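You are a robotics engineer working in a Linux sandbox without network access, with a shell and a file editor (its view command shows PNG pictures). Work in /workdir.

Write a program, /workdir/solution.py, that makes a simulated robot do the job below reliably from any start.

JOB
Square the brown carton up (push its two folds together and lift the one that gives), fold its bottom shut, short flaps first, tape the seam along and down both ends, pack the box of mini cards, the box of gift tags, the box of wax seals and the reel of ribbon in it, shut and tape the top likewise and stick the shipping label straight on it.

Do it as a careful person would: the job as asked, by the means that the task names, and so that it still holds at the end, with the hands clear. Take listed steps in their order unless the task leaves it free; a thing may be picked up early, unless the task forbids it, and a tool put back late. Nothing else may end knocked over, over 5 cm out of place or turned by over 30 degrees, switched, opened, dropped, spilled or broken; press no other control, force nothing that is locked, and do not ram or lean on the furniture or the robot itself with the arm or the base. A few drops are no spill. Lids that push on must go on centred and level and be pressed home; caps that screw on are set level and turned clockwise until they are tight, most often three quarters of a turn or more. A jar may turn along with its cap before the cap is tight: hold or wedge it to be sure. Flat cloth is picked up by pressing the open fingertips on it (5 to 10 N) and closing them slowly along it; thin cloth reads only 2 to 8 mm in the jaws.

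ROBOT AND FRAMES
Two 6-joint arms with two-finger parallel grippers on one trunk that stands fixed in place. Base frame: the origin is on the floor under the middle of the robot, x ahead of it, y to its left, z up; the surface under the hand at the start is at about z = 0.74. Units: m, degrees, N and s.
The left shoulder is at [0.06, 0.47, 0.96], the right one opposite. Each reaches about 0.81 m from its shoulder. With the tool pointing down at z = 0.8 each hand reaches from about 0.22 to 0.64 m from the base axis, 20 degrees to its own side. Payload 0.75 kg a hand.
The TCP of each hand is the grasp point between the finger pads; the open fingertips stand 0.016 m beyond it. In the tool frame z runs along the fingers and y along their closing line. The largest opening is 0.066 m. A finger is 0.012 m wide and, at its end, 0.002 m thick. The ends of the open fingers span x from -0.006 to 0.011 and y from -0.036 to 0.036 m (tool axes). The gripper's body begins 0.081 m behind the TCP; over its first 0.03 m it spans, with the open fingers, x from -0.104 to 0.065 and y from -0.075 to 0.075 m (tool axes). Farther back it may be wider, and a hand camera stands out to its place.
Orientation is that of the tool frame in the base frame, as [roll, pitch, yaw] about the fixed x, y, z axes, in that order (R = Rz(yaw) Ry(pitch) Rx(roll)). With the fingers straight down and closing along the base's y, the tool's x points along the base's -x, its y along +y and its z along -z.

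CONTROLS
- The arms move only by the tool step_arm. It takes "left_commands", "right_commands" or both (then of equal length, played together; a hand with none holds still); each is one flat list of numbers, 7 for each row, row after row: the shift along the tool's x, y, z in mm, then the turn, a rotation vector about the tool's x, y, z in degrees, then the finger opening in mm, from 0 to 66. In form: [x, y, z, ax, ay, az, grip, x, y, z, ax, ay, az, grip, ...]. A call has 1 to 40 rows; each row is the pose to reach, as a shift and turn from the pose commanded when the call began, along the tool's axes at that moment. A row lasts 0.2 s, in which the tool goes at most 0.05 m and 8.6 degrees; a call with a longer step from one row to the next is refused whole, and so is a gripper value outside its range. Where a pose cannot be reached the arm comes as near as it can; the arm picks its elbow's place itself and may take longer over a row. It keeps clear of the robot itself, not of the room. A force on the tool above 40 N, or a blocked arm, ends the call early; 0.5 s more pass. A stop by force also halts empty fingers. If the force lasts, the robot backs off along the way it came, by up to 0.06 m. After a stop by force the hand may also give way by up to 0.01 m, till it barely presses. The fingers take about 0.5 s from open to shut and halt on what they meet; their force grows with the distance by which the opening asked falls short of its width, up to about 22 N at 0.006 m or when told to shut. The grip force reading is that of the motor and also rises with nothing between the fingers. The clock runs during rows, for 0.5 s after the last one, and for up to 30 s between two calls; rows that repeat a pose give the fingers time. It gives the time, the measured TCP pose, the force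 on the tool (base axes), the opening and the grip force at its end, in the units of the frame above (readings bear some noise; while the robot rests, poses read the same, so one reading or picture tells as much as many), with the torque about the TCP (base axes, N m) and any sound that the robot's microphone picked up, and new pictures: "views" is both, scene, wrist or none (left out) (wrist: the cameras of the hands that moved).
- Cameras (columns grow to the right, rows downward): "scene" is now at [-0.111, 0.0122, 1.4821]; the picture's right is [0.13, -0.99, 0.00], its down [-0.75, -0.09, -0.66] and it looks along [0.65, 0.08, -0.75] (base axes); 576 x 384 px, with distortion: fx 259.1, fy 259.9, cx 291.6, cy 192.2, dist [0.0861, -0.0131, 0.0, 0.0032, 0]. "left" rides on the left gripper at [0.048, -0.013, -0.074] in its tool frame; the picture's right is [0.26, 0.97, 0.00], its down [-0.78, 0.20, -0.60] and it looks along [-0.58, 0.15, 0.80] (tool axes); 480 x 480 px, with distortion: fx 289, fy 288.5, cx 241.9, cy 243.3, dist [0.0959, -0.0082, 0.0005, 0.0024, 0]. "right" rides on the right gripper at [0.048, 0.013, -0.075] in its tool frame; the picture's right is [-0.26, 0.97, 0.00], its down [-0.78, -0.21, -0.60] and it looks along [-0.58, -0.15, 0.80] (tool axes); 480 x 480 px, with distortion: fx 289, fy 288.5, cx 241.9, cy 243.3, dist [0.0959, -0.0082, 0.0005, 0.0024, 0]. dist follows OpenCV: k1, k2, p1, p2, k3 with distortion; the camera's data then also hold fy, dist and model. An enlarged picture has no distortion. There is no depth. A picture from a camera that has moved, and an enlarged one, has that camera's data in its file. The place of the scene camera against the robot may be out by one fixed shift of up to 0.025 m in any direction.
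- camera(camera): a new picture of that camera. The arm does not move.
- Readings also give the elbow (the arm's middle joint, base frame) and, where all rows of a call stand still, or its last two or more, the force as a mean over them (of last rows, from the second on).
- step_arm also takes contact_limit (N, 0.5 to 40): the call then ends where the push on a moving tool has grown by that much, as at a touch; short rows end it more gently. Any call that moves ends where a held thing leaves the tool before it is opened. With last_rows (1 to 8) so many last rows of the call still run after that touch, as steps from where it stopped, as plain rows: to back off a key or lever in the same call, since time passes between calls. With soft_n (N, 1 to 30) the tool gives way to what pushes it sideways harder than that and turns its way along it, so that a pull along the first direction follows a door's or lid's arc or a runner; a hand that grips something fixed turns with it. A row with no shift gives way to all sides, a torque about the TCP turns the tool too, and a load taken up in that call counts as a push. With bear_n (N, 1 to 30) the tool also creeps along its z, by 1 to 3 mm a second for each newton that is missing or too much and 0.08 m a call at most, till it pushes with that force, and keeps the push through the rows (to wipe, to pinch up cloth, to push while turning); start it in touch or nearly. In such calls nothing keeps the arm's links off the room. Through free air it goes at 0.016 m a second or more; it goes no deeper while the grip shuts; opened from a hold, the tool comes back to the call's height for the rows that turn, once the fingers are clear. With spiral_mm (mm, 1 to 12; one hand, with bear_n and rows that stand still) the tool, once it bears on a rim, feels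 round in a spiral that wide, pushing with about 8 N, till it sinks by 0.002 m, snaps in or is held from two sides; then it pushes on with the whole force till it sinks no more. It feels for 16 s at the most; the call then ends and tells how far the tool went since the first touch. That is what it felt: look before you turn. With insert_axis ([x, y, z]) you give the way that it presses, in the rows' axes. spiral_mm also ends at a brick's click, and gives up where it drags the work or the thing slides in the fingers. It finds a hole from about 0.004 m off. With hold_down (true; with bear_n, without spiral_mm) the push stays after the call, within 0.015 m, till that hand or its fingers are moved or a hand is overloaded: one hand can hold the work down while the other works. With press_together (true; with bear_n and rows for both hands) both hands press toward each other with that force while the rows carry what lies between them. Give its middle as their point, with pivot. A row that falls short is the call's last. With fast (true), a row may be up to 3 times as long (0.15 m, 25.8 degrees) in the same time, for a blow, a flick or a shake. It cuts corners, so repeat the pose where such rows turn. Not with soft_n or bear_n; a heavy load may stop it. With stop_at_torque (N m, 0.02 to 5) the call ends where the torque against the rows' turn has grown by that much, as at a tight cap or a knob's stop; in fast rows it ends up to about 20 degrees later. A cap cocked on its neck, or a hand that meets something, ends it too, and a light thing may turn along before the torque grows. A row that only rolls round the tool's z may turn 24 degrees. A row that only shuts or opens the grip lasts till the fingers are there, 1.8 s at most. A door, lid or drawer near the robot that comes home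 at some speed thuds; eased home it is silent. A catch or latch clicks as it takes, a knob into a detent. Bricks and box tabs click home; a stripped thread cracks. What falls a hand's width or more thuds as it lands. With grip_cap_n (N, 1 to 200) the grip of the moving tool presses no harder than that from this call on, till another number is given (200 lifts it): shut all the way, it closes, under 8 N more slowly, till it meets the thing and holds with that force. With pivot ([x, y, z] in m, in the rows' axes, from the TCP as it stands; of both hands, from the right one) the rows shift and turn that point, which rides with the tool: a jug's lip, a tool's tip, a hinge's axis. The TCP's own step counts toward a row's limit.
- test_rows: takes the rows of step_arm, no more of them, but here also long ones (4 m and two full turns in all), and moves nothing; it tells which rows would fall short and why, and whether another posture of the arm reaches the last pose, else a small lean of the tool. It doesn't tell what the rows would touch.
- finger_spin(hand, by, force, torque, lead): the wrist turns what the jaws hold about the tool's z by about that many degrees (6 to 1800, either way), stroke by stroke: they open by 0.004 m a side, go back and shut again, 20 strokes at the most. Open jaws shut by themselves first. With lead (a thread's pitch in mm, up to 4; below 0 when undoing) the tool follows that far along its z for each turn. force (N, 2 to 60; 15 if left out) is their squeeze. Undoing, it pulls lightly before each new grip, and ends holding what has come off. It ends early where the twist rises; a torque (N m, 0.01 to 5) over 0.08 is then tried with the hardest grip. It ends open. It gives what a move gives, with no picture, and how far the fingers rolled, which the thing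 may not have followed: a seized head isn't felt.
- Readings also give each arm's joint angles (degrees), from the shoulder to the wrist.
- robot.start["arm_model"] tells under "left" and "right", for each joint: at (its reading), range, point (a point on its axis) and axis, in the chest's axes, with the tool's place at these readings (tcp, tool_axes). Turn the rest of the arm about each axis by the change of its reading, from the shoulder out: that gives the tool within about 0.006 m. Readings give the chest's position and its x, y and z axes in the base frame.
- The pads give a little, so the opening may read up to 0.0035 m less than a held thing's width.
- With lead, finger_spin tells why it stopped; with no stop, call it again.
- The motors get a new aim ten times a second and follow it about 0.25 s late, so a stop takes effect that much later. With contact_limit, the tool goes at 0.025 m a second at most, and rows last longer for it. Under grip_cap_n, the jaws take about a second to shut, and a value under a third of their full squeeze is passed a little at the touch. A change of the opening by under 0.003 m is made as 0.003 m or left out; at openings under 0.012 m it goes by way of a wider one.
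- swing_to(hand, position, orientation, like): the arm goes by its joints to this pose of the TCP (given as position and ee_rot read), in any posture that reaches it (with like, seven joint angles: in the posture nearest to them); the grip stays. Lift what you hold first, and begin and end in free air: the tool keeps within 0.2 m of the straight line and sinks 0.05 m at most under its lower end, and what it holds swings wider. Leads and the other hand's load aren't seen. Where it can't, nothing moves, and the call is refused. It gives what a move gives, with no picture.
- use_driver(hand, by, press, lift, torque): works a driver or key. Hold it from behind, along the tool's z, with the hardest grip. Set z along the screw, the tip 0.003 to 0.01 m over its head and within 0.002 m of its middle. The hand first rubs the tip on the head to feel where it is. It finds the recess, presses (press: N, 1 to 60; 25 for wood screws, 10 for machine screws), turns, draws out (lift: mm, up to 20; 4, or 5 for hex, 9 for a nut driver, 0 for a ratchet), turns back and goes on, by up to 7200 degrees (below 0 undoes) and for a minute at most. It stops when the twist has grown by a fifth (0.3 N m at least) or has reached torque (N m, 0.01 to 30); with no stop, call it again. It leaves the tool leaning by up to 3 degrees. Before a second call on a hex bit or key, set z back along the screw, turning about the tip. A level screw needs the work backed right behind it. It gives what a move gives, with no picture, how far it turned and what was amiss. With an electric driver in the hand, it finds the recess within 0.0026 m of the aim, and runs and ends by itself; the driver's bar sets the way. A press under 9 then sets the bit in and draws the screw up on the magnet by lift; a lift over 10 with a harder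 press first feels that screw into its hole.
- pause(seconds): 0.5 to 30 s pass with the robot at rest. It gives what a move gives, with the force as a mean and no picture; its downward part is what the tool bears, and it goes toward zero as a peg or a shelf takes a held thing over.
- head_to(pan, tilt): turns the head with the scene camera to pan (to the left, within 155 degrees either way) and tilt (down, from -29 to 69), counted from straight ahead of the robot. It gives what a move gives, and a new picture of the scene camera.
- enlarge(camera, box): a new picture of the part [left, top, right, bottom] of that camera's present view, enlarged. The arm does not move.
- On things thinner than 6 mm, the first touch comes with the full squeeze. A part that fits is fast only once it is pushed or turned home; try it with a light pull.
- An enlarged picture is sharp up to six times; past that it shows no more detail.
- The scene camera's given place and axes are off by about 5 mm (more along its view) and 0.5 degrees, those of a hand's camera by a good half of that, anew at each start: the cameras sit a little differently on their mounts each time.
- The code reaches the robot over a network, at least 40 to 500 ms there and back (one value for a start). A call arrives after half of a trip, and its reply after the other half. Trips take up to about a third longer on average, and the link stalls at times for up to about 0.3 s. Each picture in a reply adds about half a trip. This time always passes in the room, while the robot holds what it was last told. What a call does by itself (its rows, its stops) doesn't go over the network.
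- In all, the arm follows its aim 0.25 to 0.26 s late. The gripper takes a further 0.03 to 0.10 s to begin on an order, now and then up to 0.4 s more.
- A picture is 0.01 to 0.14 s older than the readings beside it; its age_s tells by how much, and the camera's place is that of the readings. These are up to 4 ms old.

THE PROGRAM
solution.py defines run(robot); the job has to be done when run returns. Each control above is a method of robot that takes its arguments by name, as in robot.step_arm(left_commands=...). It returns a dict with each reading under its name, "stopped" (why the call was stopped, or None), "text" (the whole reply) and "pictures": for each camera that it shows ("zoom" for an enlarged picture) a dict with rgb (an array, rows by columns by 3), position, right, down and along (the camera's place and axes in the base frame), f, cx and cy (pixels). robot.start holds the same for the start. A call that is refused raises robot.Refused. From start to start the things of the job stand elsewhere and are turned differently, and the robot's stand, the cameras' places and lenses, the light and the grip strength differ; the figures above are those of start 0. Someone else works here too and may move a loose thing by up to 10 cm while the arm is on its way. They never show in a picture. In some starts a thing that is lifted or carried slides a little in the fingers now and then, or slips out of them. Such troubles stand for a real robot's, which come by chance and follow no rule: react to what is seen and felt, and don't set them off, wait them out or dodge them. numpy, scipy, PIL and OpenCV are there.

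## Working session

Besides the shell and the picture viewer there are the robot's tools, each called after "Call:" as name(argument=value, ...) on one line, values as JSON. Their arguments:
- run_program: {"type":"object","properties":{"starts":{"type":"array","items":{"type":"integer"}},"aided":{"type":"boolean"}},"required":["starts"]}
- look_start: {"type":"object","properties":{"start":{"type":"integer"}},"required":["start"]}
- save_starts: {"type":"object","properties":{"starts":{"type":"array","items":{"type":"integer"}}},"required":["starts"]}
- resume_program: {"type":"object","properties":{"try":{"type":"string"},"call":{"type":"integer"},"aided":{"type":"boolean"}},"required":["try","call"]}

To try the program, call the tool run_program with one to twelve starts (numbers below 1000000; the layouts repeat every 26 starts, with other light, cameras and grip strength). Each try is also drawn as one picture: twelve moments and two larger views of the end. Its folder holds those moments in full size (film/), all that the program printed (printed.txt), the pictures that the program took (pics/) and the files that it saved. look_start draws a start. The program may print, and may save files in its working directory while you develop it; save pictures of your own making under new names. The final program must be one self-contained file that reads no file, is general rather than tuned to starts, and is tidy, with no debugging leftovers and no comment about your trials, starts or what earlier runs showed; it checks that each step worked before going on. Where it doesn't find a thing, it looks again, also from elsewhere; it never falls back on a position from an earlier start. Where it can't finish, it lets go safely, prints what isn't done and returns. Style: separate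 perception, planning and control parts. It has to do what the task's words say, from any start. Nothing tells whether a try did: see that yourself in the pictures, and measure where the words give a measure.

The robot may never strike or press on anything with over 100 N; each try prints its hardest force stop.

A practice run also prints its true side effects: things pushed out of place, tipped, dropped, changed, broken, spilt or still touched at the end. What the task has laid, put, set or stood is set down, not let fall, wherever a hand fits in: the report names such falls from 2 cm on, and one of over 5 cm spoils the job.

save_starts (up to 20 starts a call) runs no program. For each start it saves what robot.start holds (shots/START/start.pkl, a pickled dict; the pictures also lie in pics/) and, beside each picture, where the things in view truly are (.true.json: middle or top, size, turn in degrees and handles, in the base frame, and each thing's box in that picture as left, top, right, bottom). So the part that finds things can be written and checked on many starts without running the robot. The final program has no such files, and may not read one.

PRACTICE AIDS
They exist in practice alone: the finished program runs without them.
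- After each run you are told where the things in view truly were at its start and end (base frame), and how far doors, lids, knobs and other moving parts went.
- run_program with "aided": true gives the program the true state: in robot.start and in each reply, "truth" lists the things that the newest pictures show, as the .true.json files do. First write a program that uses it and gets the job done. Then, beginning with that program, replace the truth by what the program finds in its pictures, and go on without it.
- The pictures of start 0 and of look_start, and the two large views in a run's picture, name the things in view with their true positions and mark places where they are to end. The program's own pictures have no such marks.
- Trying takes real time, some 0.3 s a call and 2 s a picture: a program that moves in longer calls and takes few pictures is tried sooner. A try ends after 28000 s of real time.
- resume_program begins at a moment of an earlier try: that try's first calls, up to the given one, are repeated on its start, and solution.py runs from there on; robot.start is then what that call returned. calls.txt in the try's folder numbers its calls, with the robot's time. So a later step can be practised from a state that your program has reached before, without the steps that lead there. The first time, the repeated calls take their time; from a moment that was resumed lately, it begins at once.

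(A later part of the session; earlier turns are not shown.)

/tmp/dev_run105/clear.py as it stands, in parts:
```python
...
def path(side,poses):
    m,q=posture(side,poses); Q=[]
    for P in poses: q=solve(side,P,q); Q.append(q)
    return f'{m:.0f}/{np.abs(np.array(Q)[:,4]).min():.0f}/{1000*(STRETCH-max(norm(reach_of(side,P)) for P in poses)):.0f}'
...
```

```bash
cd /workdir; grep -n "def see_goods" -A28 solution.py; cp solution.py /tmp/solution_run107.py
```

```text
800:    def see_goods(self):
801-        """Finds the goods that are not packed yet, and the bare table between them."""
802-        views = [self.eyes.scene()]
803-        sure = 0.7 if glares(views[0]) else 0.55
804-        if glares(views[0]):
805-            views.append(self.see_from_hand('left', over_view('left', vec(0.33, 0.33, TABLE))))
806-        self.bare = bare_table(*views)
807-        found = dict.fromkeys(self.goods, (0, None))
808-        for y in (0.17, -0.2):
809-            missing = [name for name in found if found[name][0] < 0.7]
810-            view = self.eyes.close_up(vec(0.45, y, TABLE), 0.28) if missing else None
811-            found.update({name: max(found[name], find_good(view, name), key=lambda f: f[0]) for name in missing})
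812-        spots = [np.clip(top.p, (0.33 if top.p[1] > 0.2 else 0.5, -0.2, TABLE), (0.6, 0.33, TABLE))
813-                 for name, top in self.goods.items() if top and found[name][0] < sure]
814-        for spot in spots + [vec(x, y, TABLE) for x, y in ((0.54, 0.08), (0.54, -0.06), (0.35, 0.2), (0.33, 0.33), (0.54, 0.3))]:
815-            side, missing = 'left' if spot[1] > 0 else 'right', [name for name in found if found[name][0] < sure]
816-            view = self.see_from_hand(side, over_view(side, spot)) if missing else None
817-            found.update({name: max(found[name], find_good(view, name, near=spot), key=lambda f: f[0]) for name in missing})
818-        for name, (score, top) in found.items():
819-            if score < 0.45:
820-                raise Trouble('the %s is not to be seen' % name)
821-            self.goods[name] = top
822-
823-    def obstacles(self, name):
824-        return [DECK] + self.tools + [good_block(other, top) for other, top in self.goods.items() if other != name]
825-
826-
827-# ----------------------------------------------------------------------------------------------------------------------
828-# Planning
```

Call:
run_program(starts=[140,141,142,143,144,145,146,147,148,149,150,151])

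```text
start 140: the program ran to its end; ended at 1220 s after 580 calls; force stops 0; side effects: none; picture: runs/107_start140/film.png
truly, at the start (base frame, m): brown carton middle [0.486, 0.057, 0.741], turned -105.0 degrees; box of mini cards middle [0.465, 0.256, 0.757], turned 179.0 degrees; brown carton inside top [0.443, 0.069, 0.813], turned -105.0 degrees; box of gift tags middle [0.465, 0.365, 0.754], turned -52.0 degrees; box of wax seals middle [0.593, 0.339, 0.755], turned 84.0 degrees; reel of ribbon middle [0.587, 0.23, 0.754], turned 47.0 degrees; shipping label middle [0.673, -0.165, 0.815], turned -84.0 degrees; brown carton back bottom flap middle [0.367, -0.055, 0.75], turned to 0.0 degrees (shut 90.0, open 0.0); brown carton back wall middle [0.45, -0.078, 0.75], turned to 178.0 degrees (shut 90.0, open 0.0); brown carton front bottom flap middle [0.404, 0.08, 0.741], turned to 0.0 degrees (shut 90.0, open 0.0); brown carton left bottom flap middle [0.415, 0.108, 0.747], turned to 0.0 degrees (shut 90.0, open 0.0); brown carton left wall middle [0.494, 0.087, 0.747], turned to 2.0 degrees (shut 90.0, open 0.0); brown carton back top flap middle [0.532, -0.1, 0.75], turned to 0.0 degrees (shut 90.0, open 0.0); brown carton front top flap middle [0.569, 0.035, 0.741], turned to 0.0 degrees (shut 90.0, open 0.0); brown carton left top flap middle [0.573, 0.065, 0.747], turned to 0.0 degrees (shut 90.0, open 0.0); pack of tissue paper middle [0.585, 0.55, 0.748], turned 2.0 degrees
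truly, at the end (base frame, m): brown carton middle [0.419, 0.017, 0.791], turned -50.0 degrees; reel of ribbon middle [0.344, -0.058, 0.791], turned -57.0 degrees; shipping label middle [0.338, -0.049, 0.843], turned 41.0 degrees
truly, parts that move: brown carton back bottom flap turns from 90 (shut) to 0 (open) degrees: 0 at the start, -7.8 to 90.8 on the way, 90.1 at the end; brown carton back wall turns from 90 (shut) to 0 (open) degrees: 178 at the start, 45 to 178 on the way, 90.3 at the end; brown carton front bottom flap turns from 90 (shut) to 0 (open) degrees: 0 at the start, 0 to 90.8 on the way, 90.1 at the end; brown carton left bottom flap turns from 90 (shut) to 0 (open) degrees: 0 at the start, 0 to 149.1 on the way, 89.7 at the end; brown carton left wall turns from 90 (shut) to 0 (open) degrees: 2 at the start, 2 to 135 on the way, 89.7 at the end; brown carton back top flap turns from 90 (shut) to 0 (open) degrees: 0 at the start, -97.1 to 90.4 on the way, 90 at the end; brown carton front top flap turns from 90 (shut) to 0 (open) degrees: 0 at the start, -107.1 to 90.4 on the way, 90.3 at the end; brown carton left top flap turns from 90 (shut) to 0 (open) degrees: 0 at the start, -64.5 to 144.1 on the way, 90 at the end
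The carton is packed, taped and labelled.

start 141: the program ran to its end; ended at 1401 s after 732 calls; force stops 3, the hardest at 59 N; side effects: none; picture: runs/107_start141/film.png
truly, at the start (base frame, m): box of mini cards middle [0.316, 0.148, 0.757], turned -89.0 degrees; brown carton inside top [0.379, -0.048, 0.813], turned -128.0 degrees; box of gift tags middle [0.535, 0.126, 0.754], turned 100.0 degrees; box of wax seals middle [0.568, 0.275, 0.755], turned 147.0 degrees; reel of ribbon middle [0.428, 0.195, 0.754], turned -24.0 degrees; shipping label middle [0.653, -0.311, 0.815], turned -96.0 degrees; brown carton back wall middle [0.329, -0.186, 0.75], turned to 178.0 degrees (shut 90.0, open 0.0); brown carton back bottom flap middle [0.261, -0.134, 0.75], turned to 0.0 degrees (shut 90.0, open 0.0); brown carton front bottom flap middle [0.347, -0.023, 0.741], turned to 0.0 degrees (shut 90.0, open 0.0); brown carton left wall middle [0.433, -0.052, 0.747], turned to 2.0 degrees (shut 90.0, open 0.0); brown carton left bottom flap middle [0.368, -0.001, 0.747], turned to 0.0 degrees (shut 90.0, open 0.0); brown carton back top flap middle [0.396, -0.238, 0.75], turned to 0.0 degrees (shut 90.0, open 0.0); brown carton front top flap middle [0.482, -0.128, 0.741], turned to 0.0 degrees (shut 90.0, open 0.0); brown carton left top flap middle [0.498, -0.102, 0.747], turned to 0.0 degrees (shut 90.0, open 0.0); blue tape gun middle [0.41, -0.462, 0.769], turned -2.0 degrees; pack of tissue paper middle [0.485, 0.4, 0.748], turned 2.0 degrees
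truly, at the end (base frame, m): brown carton middle [0.424, 0.011, 0.791], turned -46.0 degrees; reel of ribbon middle [0.35, -0.067, 0.792], turned 107.0 degrees; shipping label middle [0.35, -0.065, 0.843], turned 44.0 degrees; blue tape gun middle [0.402, -0.466, 0.769], turned 1.0 degrees; pack of tissue paper middle [0.485, 0.4, 0.748], turned 2.0 degrees
truly, parts that move: brown carton back wall turns from 90 (shut) to 0 (open) degrees: 178 at the start, 45 to 178 on the way, 90.1 at the end; brown carton back bottom flap turns from 90 (shut) to 0 (open) degrees: 0 at the start, -9.2 to 90.9 on the way, 90.1 at the end; brown carton front bottom flap turns from 90 (shut) to 0 (open) degrees: 0 at the start, 0 to 90.9 on the way, 90.1 at the end; brown carton left wall turns from 90 (shut) to 0 (open) degrees: 2 at the start, 2 to 135 on the way, 89.9 at the end; brown carton left bottom flap turns from 90 (shut) to 0 (open) degrees: 0 at the start, 0 to 153.7 on the way, 89.7 at the end; brown carton back top flap turns from 90 (shut) to 0 (open) degrees: 0 at the start, -106 to 90.9 on the way, 90.6 at the end; brown carton front top flap turns from 90 (shut) to 0 (open) degrees: 0 at the start, -105.1 to 90.9 on the way, 90.8 at the end; brown carton left top flap turns from 90 (shut) to 0 (open) degrees: 0 at the start, -69.5 to 154.4 on the way, 96.9 at the end
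Trying again, as an arm was stopped: stopped in row 5 (left hand): the force on the tool passed its limit at 46 N (the readings are from after the stop).
Trying again, as an arm was stopped: stopped in row 5 (left hand): the force on the tool passed its limit at 59 N (the readings are from after the stop).
Trying again, as an arm was stopped: stopped in row 5 (left hand): the force on the tool passed its limit at 57 N (the readings are from after the stop).
The carton is packed, taped and labelled.

start 142: the program ran to its end; ended at 1041 s after 580 calls; force stops 0; side effects: none; picture: runs/107_start142/film.png
truly, at the start (base frame, m): box of mini cards middle [0.309, 0.301, 0.757], turned -149.0 degrees; brown carton inside top [0.445, 0.022, 0.813], turned -106.0 degrees; box of gift tags middle [0.429, 0.289, 0.754], turned -95.0 degrees; box of wax seals middle [0.471, 0.176, 0.755], turned 6.0 degrees; reel of ribbon middle [0.618, 0.25, 0.754], turned 29.0 degrees; shipping label middle [0.648, -0.27, 0.815], turned -90.0 degrees; brown carton back bottom flap middle [0.368, -0.102, 0.75], turned to 0.0 degrees (shut 90.0, open 0.0); brown carton back wall middle [0.45, -0.125, 0.75], turned to 178.0 degrees (shut 90.0, open 0.0); brown carton front bottom flap middle [0.406, 0.033, 0.741], turned to 0.0 degrees (shut 90.0, open 0.0); brown carton left bottom flap middle [0.417, 0.061, 0.747], turned to 0.0 degrees (shut 90.0, open 0.0); brown carton back top flap middle [0.532, -0.148, 0.75], turned to 0.0 degrees (shut 90.0, open 0.0); brown carton left wall middle [0.496, 0.038, 0.747], turned to 2.0 degrees (shut 90.0, open 0.0); brown carton front top flap middle [0.57, -0.014, 0.741], turned to 0.0 degrees (shut 90.0,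 open 0.0); brown carton left top flap middle [0.575, 0.016, 0.747], turned to 0.0 degrees (shut 90.0, open 0.0); blue tape gun middle [0.474, -0.416, 0.769], turned 10.0 degrees; pack of tissue paper middle [0.535, 0.45, 0.748], turned 2.0 degrees
truly, at the end (base frame, m): brown carton middle [0.43, -0.004, 0.791], turned -50.0 degrees; reel of ribbon middle [0.353, -0.079, 0.792], turned -77.0 degrees; shipping label middle [0.346, -0.07, 0.843], turned 41.0 degrees; blue tape gun middle [0.469, -0.425, 0.769], turned 12.0 degrees; brown carton back top flap middle [0.353, -0.078, 0.841], turned to 90.1 degrees (shut 90.0, open 0.0); brown carton right top flap middle [0.419, -0.104, 0.838], turned to 90.0 degrees (shut 90.0, open 0.0); brown carton back wall middle [0.325, -0.101, 0.791], turned to 92.8 degrees (shut 90.0, open 0.0); pack of tissue paper middle [0.535, 0.45, 0.748], turned 2.0 degrees
truly, parts that move: brown carton back bottom flap turns from 90 (shut) to 0 (open) degrees: 0 at the start, -9.1 to 90.4 on the way, 90 at the end; brown carton back wall turns from 90 (shut) to 0 (open) degrees: 178 at the start, 45 to 178 on the way, 92.8 at the end; brown carton front bottom flap turns from 90 (shut) to 0 (open) degrees: 0 at the start, 0 to 90.4 on the way, 90.1 at the end; brown carton left bottom flap turns from 90 (shut) to 0 (open) degrees: 0 at the start, 0 to 149.4 on the way, 89.7 at the end; brown carton back top flap turns from 90 (shut) to 0 (open) degrees: 0 at the start, -110 to 90.4 on the way, 90.1 at the end; brown carton left wall turns from 90 (shut) to 0 (open) degrees: 2 at the start, 2 to 135 on the way, 87.2 at the end; brown carton front top flap turns from 90 (shut) to 0 (open) degrees: 0 at the start, -108.7 to 90.4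 on the way, 90.3 at the end; brown carton left top flap turns from 90 (shut) to 0 (open) degrees: 0 at the start, -65.8 to 151.3 on the way, 90.9 at the end
The carton is packed, taped and labelled.

start 143: the program ran to its end; ended at 1287 s after 609 calls; force stops 0; side effects: none; picture: runs/107_start143/film.png
truly, at the start (base frame, m): brown carton middle [0.427, -0.025, 0.741], turned -92.0 degrees; box of mini cards middle [0.5, 0.301, 0.757], turned -173.0 degrees; brown carton inside top [0.383, -0.024, 0.813], turned -92.0 degrees; box of gift tags middle [0.425, 0.123, 0.754], turned -11.0 degrees; box of wax seals middle [0.576, 0.217, 0.755], turned 156.0 degrees; reel of ribbon middle [0.421, 0.212, 0.754], turned -16.0 degrees; shipping label middle [0.686, -0.294, 0.815], turned -90.0 degrees; brown carton back bottom flap middle [0.336, -0.162, 0.75], turned to 0.0 degrees (shut 90.0, open 0.0); brown carton front bottom flap middle [0.342, -0.022, 0.741], turned to 0.0 degrees (shut 90.0, open 0.0); brown carton back wall middle [0.421, -0.165, 0.75], turned to 178.0 degrees (shut 90.0, open 0.0); brown carton left bottom flap middle [0.347, 0.008, 0.747], turned to 0.0 degrees (shut 90.0, open 0.0); brown carton left wall middle [0.428, 0.005, 0.747], turned to 2.0 degrees (shut 90.0, open 0.0); brown carton back top flap middle [0.507, -0.169, 0.75], turned to 0.0 degrees (shut 90.0, open 0.0); brown carton front top flap middle [0.513, -0.029, 0.741], turned to 0.0 degrees (shut 90.0, open 0.0); brown carton left top flap middle [0.51, 0.001, 0.747], turned to 0.0 degrees (shut 90.0, open 0.0); pack of tissue paper middle [0.535, 0.45, 0.748], turned 2.0 degrees
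truly, at the end (base frame, m): brown carton middle [0.42, -0.005, 0.791], turned -51.0 degrees; reel of ribbon middle [0.338, -0.079, 0.791], turned -34.0 degrees; shipping label middle [0.339, -0.076, 0.843], turned 39.0 degrees; blue tape gun middle [0.475, -0.407, 0.769], turned 2.0 degrees; brown carton back top flap middle [0.34, -0.077, 0.841], turned to 90.2 degrees (shut 90.0, open 0.0); brown carton right top flap middle [0.406, -0.105, 0.836], turned to 93.1 degrees (shut 90.0, open 0.0)
truly, parts that move: brown carton back bottom flap turns from 90 (shut) to 0 (open) degrees: 0 at the start, -10.1 to 90.4 on the way, 90 at the end; brown carton front bottom flap turns from 90 (shut) to 0 (open) degrees: 0 at the start, 0 to 90.5 on the way, 90.1 at the end; brown carton back wall turns from 90 (shut) to 0 (open) degrees: 178 at the start, 45 to 178 on the way, 92.7 at the end; brown carton left bottom flap turns from 90 (shut) to 0 (open) degrees: 0 at the start, 0 to 155.1 on the way, 89.7 at the end; brown carton left wall turns from 90 (shut) to 0 (open) degrees: 2 at the start, 2 to 135 on the way, 87.3 at the end; brown carton back top flap turns from 90 (shut) to 0 (open) degrees: 0 at the start, -111.9 to 90.6 on the way, 90.2 at the end; brown carton front top flap turns from 90 (shut) to 0 (open) degrees: 0 at the start, -114.8 to 90.4 on the way, 90.4 at the end; brown carton left top flap turns from 90 (shut) to 0 (open) degrees: 0 at the start, -67.8 to 155.2 on the way, 93.8 at the end
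Trying again, as the carton is not as it should be.
The carton is packed, taped and labelled.

start 144: the program ran to its end; ended at 1194 s after 569 calls; force stops 0; side effects: none; picture: runs/107_start144/film.png
truly, at the start (base frame, m): brown carton middle [0.403, -0.057, 0.741], turned -72.0 degrees; box of mini cards middle [0.473, 0.143, 0.757], turned -96.0 degrees; brown carton inside top [0.36, -0.071, 0.813], turned -72.0 degrees; box of gift tags middle [0.392, 0.316, 0.754], turned -178.0 degrees; box of wax seals middle [0.531, 0.252, 0.755], turned -17.0 degrees; reel of ribbon middle [0.652, 0.184, 0.754], turned -68.0 degrees; shipping label middle [0.72, -0.295, 0.815], turned -80.0 degrees; brown carton left bottom flap middle [0.315, -0.054, 0.747], turned to 0.0 degrees (shut 90.0, open 0.0); brown carton front bottom flap middle [0.321, -0.084, 0.741], turned to 0.0 degrees (shut 90.0, open 0.0); brown carton left wall middle [0.393, -0.029, 0.747], turned to 2.0 degrees (shut 90.0, open 0.0); brown carton back bottom flap middle [0.365, -0.217, 0.75], turned to 0.0 degrees (shut 90.0, open 0.0); brown carton back wall middle [0.446, -0.19, 0.75], turned to 178.0 degrees (shut 90.0, open 0.0); brown carton left top flap middle [0.471, -0.003, 0.747], turned to 0.0 degrees (shut 90.0, open 0.0); brown carton front top flap middle [0.484, -0.031, 0.741], turned to 0.0 degrees (shut 90.0, open 0.0); brown carton back top flap middle [0.527, -0.164, 0.75], turned to 0.0 degrees (shut 90.0, open 0.0)
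truly, at the end (base frame, m): brown carton middle [0.425, -0.01, 0.791], turned -48.0 degrees; reel of ribbon middle [0.356, -0.083, 0.792], turned 159.0 degrees; shipping label middle [0.346, -0.083, 0.843], turned 43.0 degrees; brown carton back top flap middle [0.348, -0.086, 0.841], turned to 90.2 degrees (shut 90.0, open 0.0); brown carton right top flap middle [0.418, -0.109, 0.836], turned to 92.9 degrees (shut 90.0, open 0.0); brown carton back wall middle [0.322, -0.11, 0.791], turned to 91.7 degrees (shut 90.0, open 0.0)
truly, parts that move: brown carton left bottom flap turns from 90 (shut) to 0 (open) degrees: 0 at the start, 0 to 153.2 on the way, 89.7 at the end; brown carton front bottom flap turns from 90 (shut) to 0 (open) degrees: 0 at the start, 0 to 90.7 on the way, 90.1 at the end; brown carton left wall turns from 90 (shut) to 0 (open) degrees: 2 at the start, 2 to 135 on the way, 88.3 at the end; brown carton back bottom flap turns from 90 (shut) to 0 (open) degrees: 0 at the start, -9.4 to 90.5 on the way, 90.1 at the end; brown carton back wall turns from 90 (shut) to 0 (open) degrees: 178 at the start, 45 to 178 on the way, 91.7 at the end; brown carton left top flap turns from 90 (shut) to 0 (open) degrees: 0 at the start, -64.9 to 149.7 on the way, 91.2 at the end; brown carton front top flap turns from 90 (shut) to 0 (open) degrees: 0 at the start, -108.6 to 90.4 on the way, 90.4 at the end; brown carton back top flap turns from 90 (shut) to 0 (open) degrees: 0 at the start, -109 to 90.6 on the way, 90.2 at the end
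The carton is packed, taped and labelled.

start 145: the program ran to its end; ended at 1222 s after 622 calls; force stops 0; side effects: none; picture: runs/107_start145/film.png
truly, at the start (base frame, m): brown carton middle [0.456, 0.07, 0.741], turned -119.0 degrees; box of mini cards middle [0.398, 0.292, 0.757], turned -4.0 degrees; brown carton inside top [0.417, 0.092, 0.813], turned -119.0 degrees; box of gift tags middle [0.363, 0.403, 0.754], turned -88.0 degrees; box of wax seals middle [0.511, 0.264, 0.755], turned 136.0 degrees; reel of ribbon middle [0.614, 0.196, 0.754], turned 155.0 degrees; shipping label middle [0.705, -0.162, 0.815], turned -86.0 degrees; brown carton back bottom flap middle [0.313, -0.011, 0.75], turned to 0.0 degrees (shut 90.0, open 0.0); brown carton back wall middle [0.388, -0.052, 0.75], turned to 178.0 degrees (shut 90.0, open 0.0); brown carton left bottom flap middle [0.399, 0.136, 0.747], turned to 0.0 degrees (shut 90.0, open 0.0); pack of tissue paper middle [0.535, 0.5, 0.748], turned 2.0 degrees; brown carton front bottom flap middle [0.381, 0.112, 0.741], turned to 0.0 degrees (shut 90.0, open 0.0); brown carton left wall middle [0.47, 0.097, 0.747], turned to 2.0 degrees (shut 90.0, open 0.0); brown carton back top flap middle [0.463, -0.094, 0.75], turned to 0.0 degrees (shut 90.0, open 0.0); brown carton left top flap middle [0.542, 0.057, 0.747], turned to 0.0 degrees (shut 90.0, open 0.0); brown carton front top flap middle [0.531, 0.029, 0.741], turned to 0.0 degrees (shut 90.0, open 0.0)
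truly, at the end (base frame, m): brown carton middle [0.426, -0.008, 0.791], turned -50.0 degrees; reel of ribbon middle [0.348, -0.08, 0.792], turned 47.0 degrees; shipping label middle [0.345, -0.076, 0.843], turned 41.0 degrees; blue tape gun middle [0.461, -0.37, 0.769], turned 6.0 degrees; brown carton back top flap middle [0.345, -0.078, 0.841], turned to 90.0 degrees (shut 90.0, open 0.0); brown carton right top flap middle [0.414, -0.106, 0.838], turned to 90.0 degrees (shut 90.0, open 0.0); pack of backing boards middle [0.5, -0.545, 0.749], turned -2.0 degrees; brown carton back wall middle [0.318, -0.101, 0.791], turned to 91.2 degrees (shut 90.0, open 0.0)
truly, parts that move: brown carton back bottom flap turns from 90 (shut) to 0 (open) degrees: 0 at the start, -9.8 to 90.6 on the way, 90 at the end; brown carton back wall turns from 90 (shut) to 0 (open) degrees: 178 at the start, 45 to 178 on the way, 91.2 at the end; brown carton left bottom flap turns from 90 (shut) to 0 (open) degrees: 0 at the start, 0 to 151.4 on the way, 89.7 at the end; brown carton front bottom flap turns from 90 (shut) to 0 (open) degrees: 0 at the start, 0 to 90.7 on the way, 90 at the end; brown carton left wall turns from 90 (shut) to 0 (open) degrees: 2 at the start, 2 to 135 on the way, 88.8 at the end; brown carton back top flap turns from 90 (shut) to 0 (open) degrees: 0 at the start, -109.3 to 90.4 on the way, 90 at the end; brown carton left top flap turns from 90 (shut) to 0 (open) degrees: 0 at the start, -64 to 146 on the way, 90 at the end; brown carton front top flap turns from 90 (shut) to 0 (open) degrees: 0 at the start, -102.9 to 90.4 on the way, 90.3 at the end
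Trying again, as the carton is not as it should be.
Trying again, as the flap is not between the fingers.
The carton is packed, taped and labelled.

start 146: the program ran to its end; ended at 1385 s after 637 calls; force stops 0; side effects: none; picture: runs/107_start146/film.png
truly, at the start (base frame, m): brown carton middle [0.44, 0.0, 0.741], turned -90.0 degrees; box of mini cards middle [0.299, 0.243, 0.757], turned -88.0 degrees; brown carton inside top [0.395, 0.0, 0.813], turned -90.0 degrees; box of gift tags middle [0.345, 0.384, 0.754], turned -103.0 degrees; box of wax seals middle [0.606, 0.231, 0.755], turned -131.0 degrees; reel of ribbon middle [0.492, 0.278, 0.754], turned -41.0 degrees; shipping label middle [0.648, -0.27, 0.815], turned -90.0 degrees; brown carton left bottom flap middle [0.358, 0.03, 0.747], turned to 0.0 degrees (shut 90.0, open 0.0); brown carton back bottom flap middle [0.355, -0.14, 0.75], turned to 0.0 degrees (shut 90.0, open 0.0); brown carton front bottom flap middle [0.355, 0.0, 0.741], turned to 0.0 degrees (shut 90.0, open 0.0); brown carton left wall middle [0.44, 0.03, 0.747], turned to 2.0 degrees (shut 90.0, open 0.0); brown carton back wall middle [0.44, -0.14, 0.75], turned to 178.0 degrees (shut 90.0, open 0.0); brown carton left top flap middle [0.522, 0.03, 0.747], turned to 0.0 degrees (shut 90.0, open 0.0); brown carton front top flap middle [0.525, 0.0, 0.741], turned to 0.0 degrees (shut 90.0, open 0.0); pack of tissue paper middle [0.535, 0.45, 0.748], turned 2.0 degrees; brown carton back top flap middle [0.525, -0.14, 0.75], turned to 0.0 degrees (shut 90.0, open 0.0)
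truly, at the end (base frame, m): brown carton middle [0.416, -0.005, 0.791], turned -52.0 degrees; reel of ribbon middle [0.335, -0.077, 0.791], turned -150.0 degrees; shipping label middle [0.332, -0.072, 0.843], turned 38.0 degrees; blue tape gun middle [0.461, -0.426, 0.769], turned 12.0 degrees; brown carton right top flap middle [0.401, -0.105, 0.838], turned to 90.0 degrees (shut 90.0, open 0.0); brown carton back top flap middle [0.335, -0.076, 0.841], turned to 90.1 degrees (shut 90.0, open 0.0)
truly, parts that move: brown carton left bottom flap turns from 90 (shut) to 0 (open) degrees: 0 at the start, 0 to 152.7 on the way, 89.7 at the end; brown carton back bottom flap turns from 90 (shut) to 0 (open) degrees: 0 at the start, -9.7 to 90.4 on the way, 90 at the end; brown carton front bottom flap turns from 90 (shut) to 0 (open) degrees: 0 at the start, 0 to 90.4 on the way, 90 at the end; brown carton left wall turns from 90 (shut) to 0 (open) degrees: 2 at the start, 2 to 135 on the way, 87.4 at the end; brown carton back wall turns from 90 (shut) to 0 (open) degrees: 178 at the start, 45 to 178 on the way, 92.6 at the end; brown carton left top flap turns from 90 (shut) to 0 (open) degrees: 0 at the start, -66.1 to 150.7 on the way, 90.2 at the end; brown carton front top flap turns from 90 (shut) to 0 (open) degrees: 0 at the start, -102.1 to 90.3 on the way, 90.3 at the end; brown carton back top flap turns from 90 (shut) to 0 (open) degrees: 0 at the start, -97.1 to 90.4 on the way, 90.1 at the end
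Trying again, as the fold does not rise.
The carton is packed, taped and labelled.

start 147: the program ran to its end; ended at 1170 s after 620 calls; force stops 0; side effects: none; picture: runs/107_start147/film.png
truly, at the start (base frame, m): brown carton middle [0.404, -0.072, 0.741], turned -81.0 degrees; box of mini cards middle [0.33, 0.15, 0.757], turned -33.0 degrees; brown carton inside top [0.36, -0.078, 0.813], turned -81.0 degrees; box of gift tags middle [0.439, 0.109, 0.754], turned -84.0 degrees; box of wax seals middle [0.597, 0.266, 0.755], turned -174.0 degrees; reel of ribbon middle [0.313, 0.305, 0.754], turned -80.0 degrees; shipping label middle [0.742, -0.285, 0.815], turned -72.0 degrees; brown carton left bottom flap middle [0.319, -0.055, 0.747], turned to 0.0 degrees (shut 90.0, open 0.0); brown carton front bottom flap middle [0.32, -0.085, 0.741], turned to 0.0 degrees (shut 90.0, open 0.0); brown carton left wall middle [0.4, -0.042, 0.747], turned to 2.0 degrees (shut 90.0, open 0.0); brown carton back bottom flap middle [0.342, -0.223, 0.75], turned to 0.0 degrees (shut 90.0, open 0.0); brown carton back wall middle [0.426, -0.21, 0.75], turned to 178.0 degrees (shut 90.0, open 0.0); brown carton left top flap middle [0.481, -0.029, 0.747], turned to 0.0 degrees (shut 90.0, open 0.0); brown carton front top flap middle [0.489, -0.058, 0.741], turned to 0.0 degrees (shut 90.0, open 0.0); brown carton back top flap middle [0.511, -0.196, 0.75], turned to 0.0 degrees (shut 90.0, open 0.0); blue tape gun middle [0.451, -0.425, 0.769], turned -8.0 degrees
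truly, at the end (base frame, m): brown carton middle [0.426, -0.005, 0.791], turned -50.0 degrees; reel of ribbon middle [0.344, -0.077, 0.792], turned 172.0 degrees; shipping label middle [0.341, -0.068, 0.843], turned 42.0 degrees; blue tape gun middle [0.446, -0.428, 0.769], turned -8.0 degrees; brown carton back top flap middle [0.344, -0.075, 0.841], turned to 90.3 degrees (shut 90.0, open 0.0); brown carton right top flap middle [0.414, -0.102, 0.836], turned to 93.0 degrees (shut 90.0, open 0.0); pack of tissue paper middle [0.535, 0.4, 0.748], turned 2.0 degrees; brown carton back wall middle [0.317, -0.097, 0.791], turned to 90.3 degrees (shut 90.0, open 0.0)
truly, parts that move: brown carton left bottom flap turns from 90 (shut) to 0 (open) degrees: 0 at the start, 0 to 154 on the way, 89.8 at the end; brown carton front bottom flap turns from 90 (shut) to 0 (open) degrees: 0 at the start, 0 to 91.2 on the way, 90 at the end; brown carton left wall turns from 90 (shut) to 0 (open) degrees: 2 at the start, 2 to 135 on the way, 89.7 at the end; brown carton back bottom flap turns from 90 (shut) to 0 (open) degrees: 0 at the start, -8.7 to 91.1 on the way, 90 at the end; brown carton back wall turns from 90 (shut) to 0 (open) degrees: 178 at the start, 45 to 178 on the way, 90.3 at the end; brown carton left top flap turns from 90 (shut) to 0 (open) degrees: 0 at the start, -66.7 to 150.2 on the way, 93.5 at the end; brown carton front top flap turns from 90 (shut) to 0 (open) degrees: 0 at the start, -108.2 to 90.7 on the way, 90.6 at the end; brown carton back top flap turns from 90 (shut) to 0 (open) degrees: 0 at the start, -109.2 to 90.7 on the way, 90.3 at the end
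The carton is packed, taped and labelled.

start 148: the program ran to its end; ended at 1081 s after 605 calls; force stops 0; side effects: none; picture: runs/107_start148/film.png
truly, at the start (base frame, m): brown carton middle [0.371, -0.014, 0.741], turned -80.0 degrees; box of mini cards middle [0.442, 0.193, 0.757], turned 2.0 degrees; brown carton inside top [0.327, -0.022, 0.813], turned -80.0 degrees; box of gift tags middle [0.323, 0.209, 0.754], turned 162.0 degrees; box of wax seals middle [0.445, 0.322, 0.755], turned -107.0 degrees; reel of ribbon middle [0.565, 0.146, 0.754], turned 114.0 degrees; shipping label middle [0.633, -0.239, 0.815], turned -74.0 degrees; brown carton left bottom flap middle [0.285, 0.002, 0.747], turned to 0.0 degrees (shut 90.0, open 0.0); brown carton front bottom flap middle [0.287, -0.028, 0.741], turned to 0.0 degrees (shut 90.0, open 0.0); brown carton back bottom flap middle [0.31, -0.166, 0.75], turned to 0.0 degrees (shut 90.0, open 0.0); brown carton left wall middle [0.366, 0.016, 0.747], turned to 2.0 degrees (shut 90.0, open 0.0); brown carton back wall middle [0.394, -0.152, 0.75], turned to 178.0 degrees (shut 90.0, open 0.0); brown carton left top flap middle [0.447, 0.029, 0.747], turned to 0.0 degrees (shut 90.0, open 0.0); brown carton front top flap middle [0.455, 0.0, 0.741], turned to 0.0 degrees (shut 90.0, open 0.0); brown carton back top flap middle [0.478, -0.138, 0.75], turned to 0.0 degrees (shut 90.0, open 0.0); pack of tissue paper middle [0.535, 0.45, 0.748], turned 2.0 degrees
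truly, at the end (base frame, m): brown carton middle [0.441, -0.048, 0.791], turned -41.0 degrees; reel of ribbon middle [0.379, -0.124, 0.792], turned 14.0 degrees; shipping label middle [0.397, -0.153, 0.844], turned 53.0 degrees; brown carton back top flap middle [0.372, -0.13, 0.841], turned to 90.3 degrees (shut 90.0, open 0.0); brown carton back wall middle [0.348, -0.156, 0.791], turned to 90.9 degrees (shut 90.0, open 0.0); blue tape gun middle [0.479, -0.433, 0.769], turned -7.0 degrees; brown carton right top flap middle [0.444, -0.146, 0.837], turned to 91.4 degrees (shut 90.0, open 0.0)
truly, parts that move: brown carton left bottom flap turns from 90 (shut) to 0 (open) degrees: 0 at the start, 0 to 154.3 on the way, 89.7 at the end; brown carton front bottom flap turns from 90 (shut) to 0 (open) degrees: 0 at the start, 0 to 91 on the way, 90 at the end; brown carton back bottom flap turns from 90 (shut) to 0 (open) degrees: 0 at the start, -9 to 90.8 on the way, 90 at the end; brown carton left wall turns from 90 (shut) to 0 (open) degrees: 2 at the start, 2 to 135 on the way, 89.1 at the end; brown carton back wall turns from 90 (shut) to 0 (open) degrees: 178 at the start, 45 to 178 on the way, 90.9 at the end; brown carton left top flap turns from 90 (shut) to 0 (open) degrees: 0 at the start, -66.5 to 151.8 on the way, 92.1 at the end; brown carton front top flap turns from 90 (shut) to 0 (open) degrees: 0 at the start, -107.7 to 90.5 on the way, 90.4 at the end; brown carton back top flap turns from 90 (shut) to 0 (open) degrees: 0 at the start, -107.5 to 90.6 on the way, 90.3 at the end
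The carton is packed, taped and labelled.

start 149: the program ran to its end; ended at 1369 s after 594 calls; force stops 1, the hardest at 40 N; side effects: none; picture: runs/107_start149/film.png
truly, at the start (base frame, m): brown carton middle [0.457, -0.102, 0.741], turned -98.0 degrees; box of mini cards middle [0.41, 0.142, 0.757], turned -112.0 degrees; brown carton inside top [0.413, -0.096, 0.813], turned -98.0 degrees; box of gift tags middle [0.315, 0.321, 0.754], turned -54.0 degrees; box of wax seals middle [0.621, 0.208, 0.755], turned -16.0 degrees; reel of ribbon middle [0.522, 0.185, 0.754], turned 124.0 degrees; shipping label middle [0.75, -0.345, 0.815], turned -112.0 degrees; brown carton back bottom flap middle [0.353, -0.228, 0.75], turned to 0.0 degrees (shut 90.0, open 0.0); brown carton front bottom flap middle [0.373, -0.09, 0.741], turned to 0.0 degrees (shut 90.0, open 0.0); brown carton left bottom flap middle [0.38, -0.06, 0.747], turned to 0.0 degrees (shut 90.0, open 0.0); brown carton back wall middle [0.438, -0.24, 0.75], turned to 178.0 degrees (shut 90.0, open 0.0); brown carton left wall middle [0.462, -0.072, 0.747], turned to 2.0 degrees (shut 90.0, open 0.0); brown carton back top flap middle [0.522, -0.252, 0.75], turned to 0.0 degrees (shut 90.0, open 0.0); brown carton front top flap middle [0.542, -0.114, 0.741], turned to 0.0 degrees (shut 90.0, open 0.0); brown carton left top flap middle [0.543, -0.084, 0.747], turned to 0.0 degrees (shut 90.0, open 0.0); pack of tissue paper middle [0.535, 0.35, 0.748], turned 2.0 degrees
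truly, at the end (base frame, m): brown carton middle [0.417, 0.003, 0.791], turned -49.0 degrees; reel of ribbon middle [0.339, -0.07, 0.792], turned 15.0 degrees; shipping label middle [0.338, -0.068, 0.843], turned 41.0 degrees; blue tape gun middle [0.479, -0.46, 0.769], turned 18.0 degrees; brown carton back top flap middle [0.338, -0.069, 0.841], turned to 90.2 degrees (shut 90.0, open 0.0); brown carton right top flap middle [0.407, -0.095, 0.837], turned to 91.6 degrees (shut 90.0, open 0.0)
truly, parts that move: brown carton back bottom flap turns from 90 (shut) to 0 (open) degrees: 0 at the start, -8.6 to 90.5 on the way, 90 at the end; brown carton front bottom flap turns from 90 (shut) to 0 (open) degrees: 0 at the start, 0 to 90.6 on the way, 90 at the end; brown carton left bottom flap turns from 90 (shut) to 0 (open) degrees: 0 at the start, 0 to 151.1 on the way, 89.7 at the end; brown carton back wall turns from 90 (shut) to 0 (open) degrees: 178 at the start, 45 to 178 on the way, 91 at the end; brown carton left wall turns from 90 (shut) to 0 (open) degrees: 2 at the start, 2 to 135 on the way, 89 at the end; brown carton back top flap turns from 90 (shut) to 0 (open) degrees: 0 at the start, -102.5 to 90.7 on the way, 90.2 at the end; brown carton front top flap turns from 90 (shut) to 0 (open) degrees: 0 at the start, -106.7 to 90.6 on the way, 90.5 at the end; brown carton left top flap turns from 90 (shut) to 0 (open) degrees: 0 at the start, -66.1 to 149.5 on the way, 92.5 at the end
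The carton is packed, taped and labelled.

start 150: the program ran to its end; ended at 1116 s after 640 calls; force stops 0; side effects: none; picture: runs/107_start150/film.png
truly, at the start (base frame, m): brown carton middle [0.39, -0.026, 0.741], turned -103.0 degrees; box of mini cards middle [0.401, 0.218, 0.757], turned -89.0 degrees; brown carton inside top [0.347, -0.015, 0.813], turned -103.0 degrees; box of gift tags middle [0.34, 0.316, 0.754], turned 3.0 degrees; box of wax seals middle [0.491, 0.308, 0.755], turned -117.0 degrees; reel of ribbon middle [0.549, 0.165, 0.754], turned -145.0 degrees; shipping label middle [0.712, -0.267, 0.815], turned -77.0 degrees; brown carton back wall middle [0.358, -0.162, 0.75], turned to 178.0 degrees (shut 90.0, open 0.0); brown carton back bottom flap middle [0.275, -0.142, 0.75], turned to 0.0 degrees (shut 90.0, open 0.0); brown carton back top flap middle [0.441, -0.181, 0.75], turned to 0.0 degrees (shut 90.0, open 0.0); brown carton front bottom flap middle [0.307, -0.006, 0.741], turned to 0.0 degrees (shut 90.0, open 0.0); brown carton left wall middle [0.397, 0.004, 0.747], turned to 2.0 degrees (shut 90.0, open 0.0); brown carton left bottom flap middle [0.318, 0.023, 0.747], turned to 0.0 degrees (shut 90.0, open 0.0); brown carton front top flap middle [0.474, -0.045, 0.741], turned to 0.0 degrees (shut 90.0, open 0.0); brown carton left top flap middle [0.477, -0.015, 0.747], turned to 0.0 degrees (shut 90.0, open 0.0); blue tape gun middle [0.475, -0.35, 0.769], turned 27.0 degrees
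truly, at the end (base frame, m): brown carton middle [0.428, -0.015, 0.791], turned -50.0 degrees; reel of ribbon middle [0.354, -0.09, 0.791], turned 104.0 degrees; shipping label middle [0.346, -0.086, 0.843], turned 41.0 degrees; blue tape gun middle [0.467, -0.361, 0.769], turned 29.0 degrees; brown carton back top flap middle [0.349, -0.088, 0.841], turned to 90.2 degrees (shut 90.0, open 0.0); brown carton right top flap middle [0.416, -0.115, 0.838], turned to 90.6 degrees (shut 90.0, open 0.0); brown carton back wall middle [0.321, -0.111, 0.791], turned to 92.4 degrees (shut 90.0, open 0.0)
truly, parts that move: brown carton back wall turns from 90 (shut) to 0 (open) degrees: 178 at the start, 45 to 178 on the way, 92.4 at the end; brown carton back bottom flap turns from 90 (shut) to 0 (open) degrees: 0 at the start, -10.5 to 90.4 on the way, 90 at the end; brown carton back top flap turns from 90 (shut) to 0 (open) degrees: 0 at the start, -110.4 to 90.5 on the way, 90.2 at the end; brown carton front bottom flap turns from 90 (shut) to 0 (open) degrees: 0 at the start, 0 to 90.5 on the way, 90.1 at the end; brown carton left wall turns from 90 (shut) to 0 (open) degrees: 2 at the start, 2 to 135 on the way, 87.6 at the end; brown carton left bottom flap turns from 90 (shut) to 0 (open) degrees: 0 at the start, 0 to 157 on the way, 89.7 at the end; brown carton front top flap turns from 90 (shut) to 0 (open) degrees: 0 at the start, -110.7 to 90.5 on the way, 90.4 at the end; brown carton left top flap turns from 90 (shut) to 0 (open) degrees: 0 at the start, -69.6 to 155.2 on the way, 93.9 at the end
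Trying again, as the flat carton does not lie still.
The carton is packed, taped and labelled.

start 151: the program ran to its end; ended at 1159 s after 642 calls; force stops 0; side effects: none; picture: runs/107_start151/film.png
truly, at the start (base frame, m): brown carton middle [0.495, -0.126, 0.741], turned -74.0 degrees; box of mini cards middle [0.6, 0.24, 0.757], turned 9.0 degrees; brown carton inside top [0.453, -0.138, 0.813], turned -74.0 degrees; box of gift tags middle [0.376, 0.275, 0.754], turned 2.0 degrees; box of wax seals middle [0.506, 0.112, 0.755], turned -168.0 degrees; reel of ribbon middle [0.38, 0.129, 0.754], turned 120.0 degrees; shipping label middle [0.741, -0.294, 0.815], turned -98.0 degrees; brown carton left bottom flap middle [0.408, -0.119, 0.747], turned to 0.0 degrees (shut 90.0, open 0.0); brown carton front bottom flap middle [0.413, -0.149, 0.741], turned to 0.0 degrees (shut 90.0, open 0.0); brown carton left wall middle [0.487, -0.097, 0.747], turned to 2.0 degrees (shut 90.0, open 0.0); brown carton back bottom flap middle [0.451, -0.284, 0.75], turned to 0.0 degrees (shut 90.0, open 0.0); brown carton back wall middle [0.534, -0.261, 0.75], turned to 178.0 degrees (shut 90.0, open 0.0); brown carton left top flap middle [0.566, -0.075, 0.747], turned to 0.0 degrees (shut 90.0, open 0.0); brown carton front top flap middle [0.578, -0.103, 0.741], turned to 0.0 degrees (shut 90.0, open 0.0); brown carton back top flap middle [0.616, -0.237, 0.75], turned to 0.0 degrees (shut 90.0, open 0.0)
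truly, at the end (base frame, m): brown carton middle [0.428, 0.003, 0.791], turned -47.0 degrees; reel of ribbon middle [0.353, -0.072, 0.791], turned 74.0 degrees; shipping label middle [0.347, -0.065, 0.843], turned 45.0 degrees; blue tape gun middle [0.439, -0.497, 0.769], turned 5.0 degrees; brown carton back top flap middle [0.348, -0.068, 0.841], turned to 90.3 degrees (shut 90.0, open 0.0); brown carton right top flap middle [0.421, -0.093, 0.835], turned to 94.3 degrees (shut 90.0, open 0.0); brown carton back wall middle [0.322, -0.093, 0.791], turned to 89.0 degrees (shut 90.0, open 0.0)
truly, parts that move: brown carton left bottom flap turns from 90 (shut) to 0 (open) degrees: 0 at the start, 0 to 153.2 on the way, 89.7 at the end; brown carton front bottom flap turns from 90 (shut) to 0 (open) degrees: 0 at the start, 0 to 90.7 on the way, 90 at the end; brown carton left wall turns from 90 (shut) to 0 (open) degrees: 2 at the start, 2 to 135 on the way, 91 at the end; brown carton back bottom flap turns from 90 (shut) to 0 (open) degrees: 0 at the start, -9.5 to 90.5 on the way, 90 at the end; brown carton back wall turns from 90 (shut) to 0 (open) degrees: 178 at the start, 45 to 178 on the way, 89 at the end; brown carton left top flap turns from 90 (shut) to 0 (open) degrees: 0 at the start, -62.5 to 152.7 on the way, 92.6 at the end; brown carton front top flap turns from 90 (shut) to 0 (open) degrees: 0 at the start, -103.2 to 90.6 on the way, 90.5 at the end; brown carton back top flap turns from 90 (shut) to 0 (open) degrees: 0 at the start, -107.8 to 90.8 on the way, 90.3 at the end
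Trying again, as an arm was stopped: out of reach.
The carton is packed, taped and labelled.
```

```bash
cd /workdir; cat > /tmp/v1.py <<'EOF'
import glob,os,sys
from PIL import Image, ImageDraw
m={'step_arm':'s','swing_to':'W','enlarge':'e','head_to':'H','camera':'c','pause':'p','test_rows':'t'}
import re
def row(d):
    L=[l.split() for l in open(d+'/calls.txt')]; s=''.join(m[l[3]] for l in L)
    ps=sorted(glob.glob(d+'/pics/*_zoom.png')); es=[i for i,c in enumerate(s) if c=='e']
    hs=sorted(glob.glob(d+'/pics/*_right.png')+glob.glob(d+'/pics/*_left.png'),key=lambda p:int(os.path.basename(p)[:3])); cs=[i for i,c in enumerate(s) if c=='c']
    legs=[(ps[es.index(x.start()+1)],hs[cs.index(x.end()-2)]) for x in re.finditer('eeW+s+cW',s) if hs[cs.index(x.end()-2)].endswith('right.png')]
    pauses=[i for i,c in enumerate(s) if c=='p' and 11.5<float(L[i][1])-float(L[i-1][1])<14.5]
    top=next(p for p in pauses if p>s.index('eeW',pauses[1])+100)
    packed=ps[[n for n,e in enumerate(es) if e<top][-2]]
    return [*legs[0],packed,*legs[-1],ps[-1]],len(legs)
ds=sorted(glob.glob(f'/workdir/runs/{sys.argv[1]}_start*'))
for k in range(0,len(ds),6):
    S=Image.new('RGB',(1800,6*215))
    for j,d in enumerate(ds[k:k+6]):
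        fs,n=row(d)
        for i,f in enumerate(fs):
            im=Image.open(f).convert('RGB'); w,h=im.size
            im=im.crop((int(w*.1),0,int(w*.9),h)) if 'zoom' in f else im.crop((40,40,440,330))
            S.paste(im.resize((300,215),Image.LANCZOS),(300*i,215*j))
        ImageDraw.Draw(S).text((3,215*j+3),f'{d[-3:]} n={n}',fill=(255,0,0))
    S.save(f'/tmp/v{k//6}.png')
EOF
python3 /tmp/v1.py 107
```

```text
Traceback (most recent call last):
  File "/tmp/v1.py", line 18, in <module>
    fs,n=row(d)
         ~~~^^^
  File "/tmp/v1.py", line 13, in row
    return [*legs[0],packed,*legs[-1],ps[-1]],len(legs)
             ~~~~^^^
IndexError: list index out of range
```

```bash
cd /workdir; ls runs/107_start140/pics | head -5; sed -i "s|key=lambda p:int(os.path.basename(p)\[:3\])); cs=|key=lambda p:int(os.path.basename(p)[:3])); hs=hs[len(hs)-s.count('c'):]; cs=|" /tmp/v1.py; python3 /tmp/v1.py 107; ls -la /tmp/v0.png /tmp/v1.png
```

```text
000_left.json
000_left.png
000_right.json
000_right.png
000_scene.json
-rw-r--r-- 1 agent agent 3216161 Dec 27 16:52 /tmp/v0.png
-rw-r--r-- 1 agent agent 3018387 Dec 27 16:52 /tmp/v1.png
```

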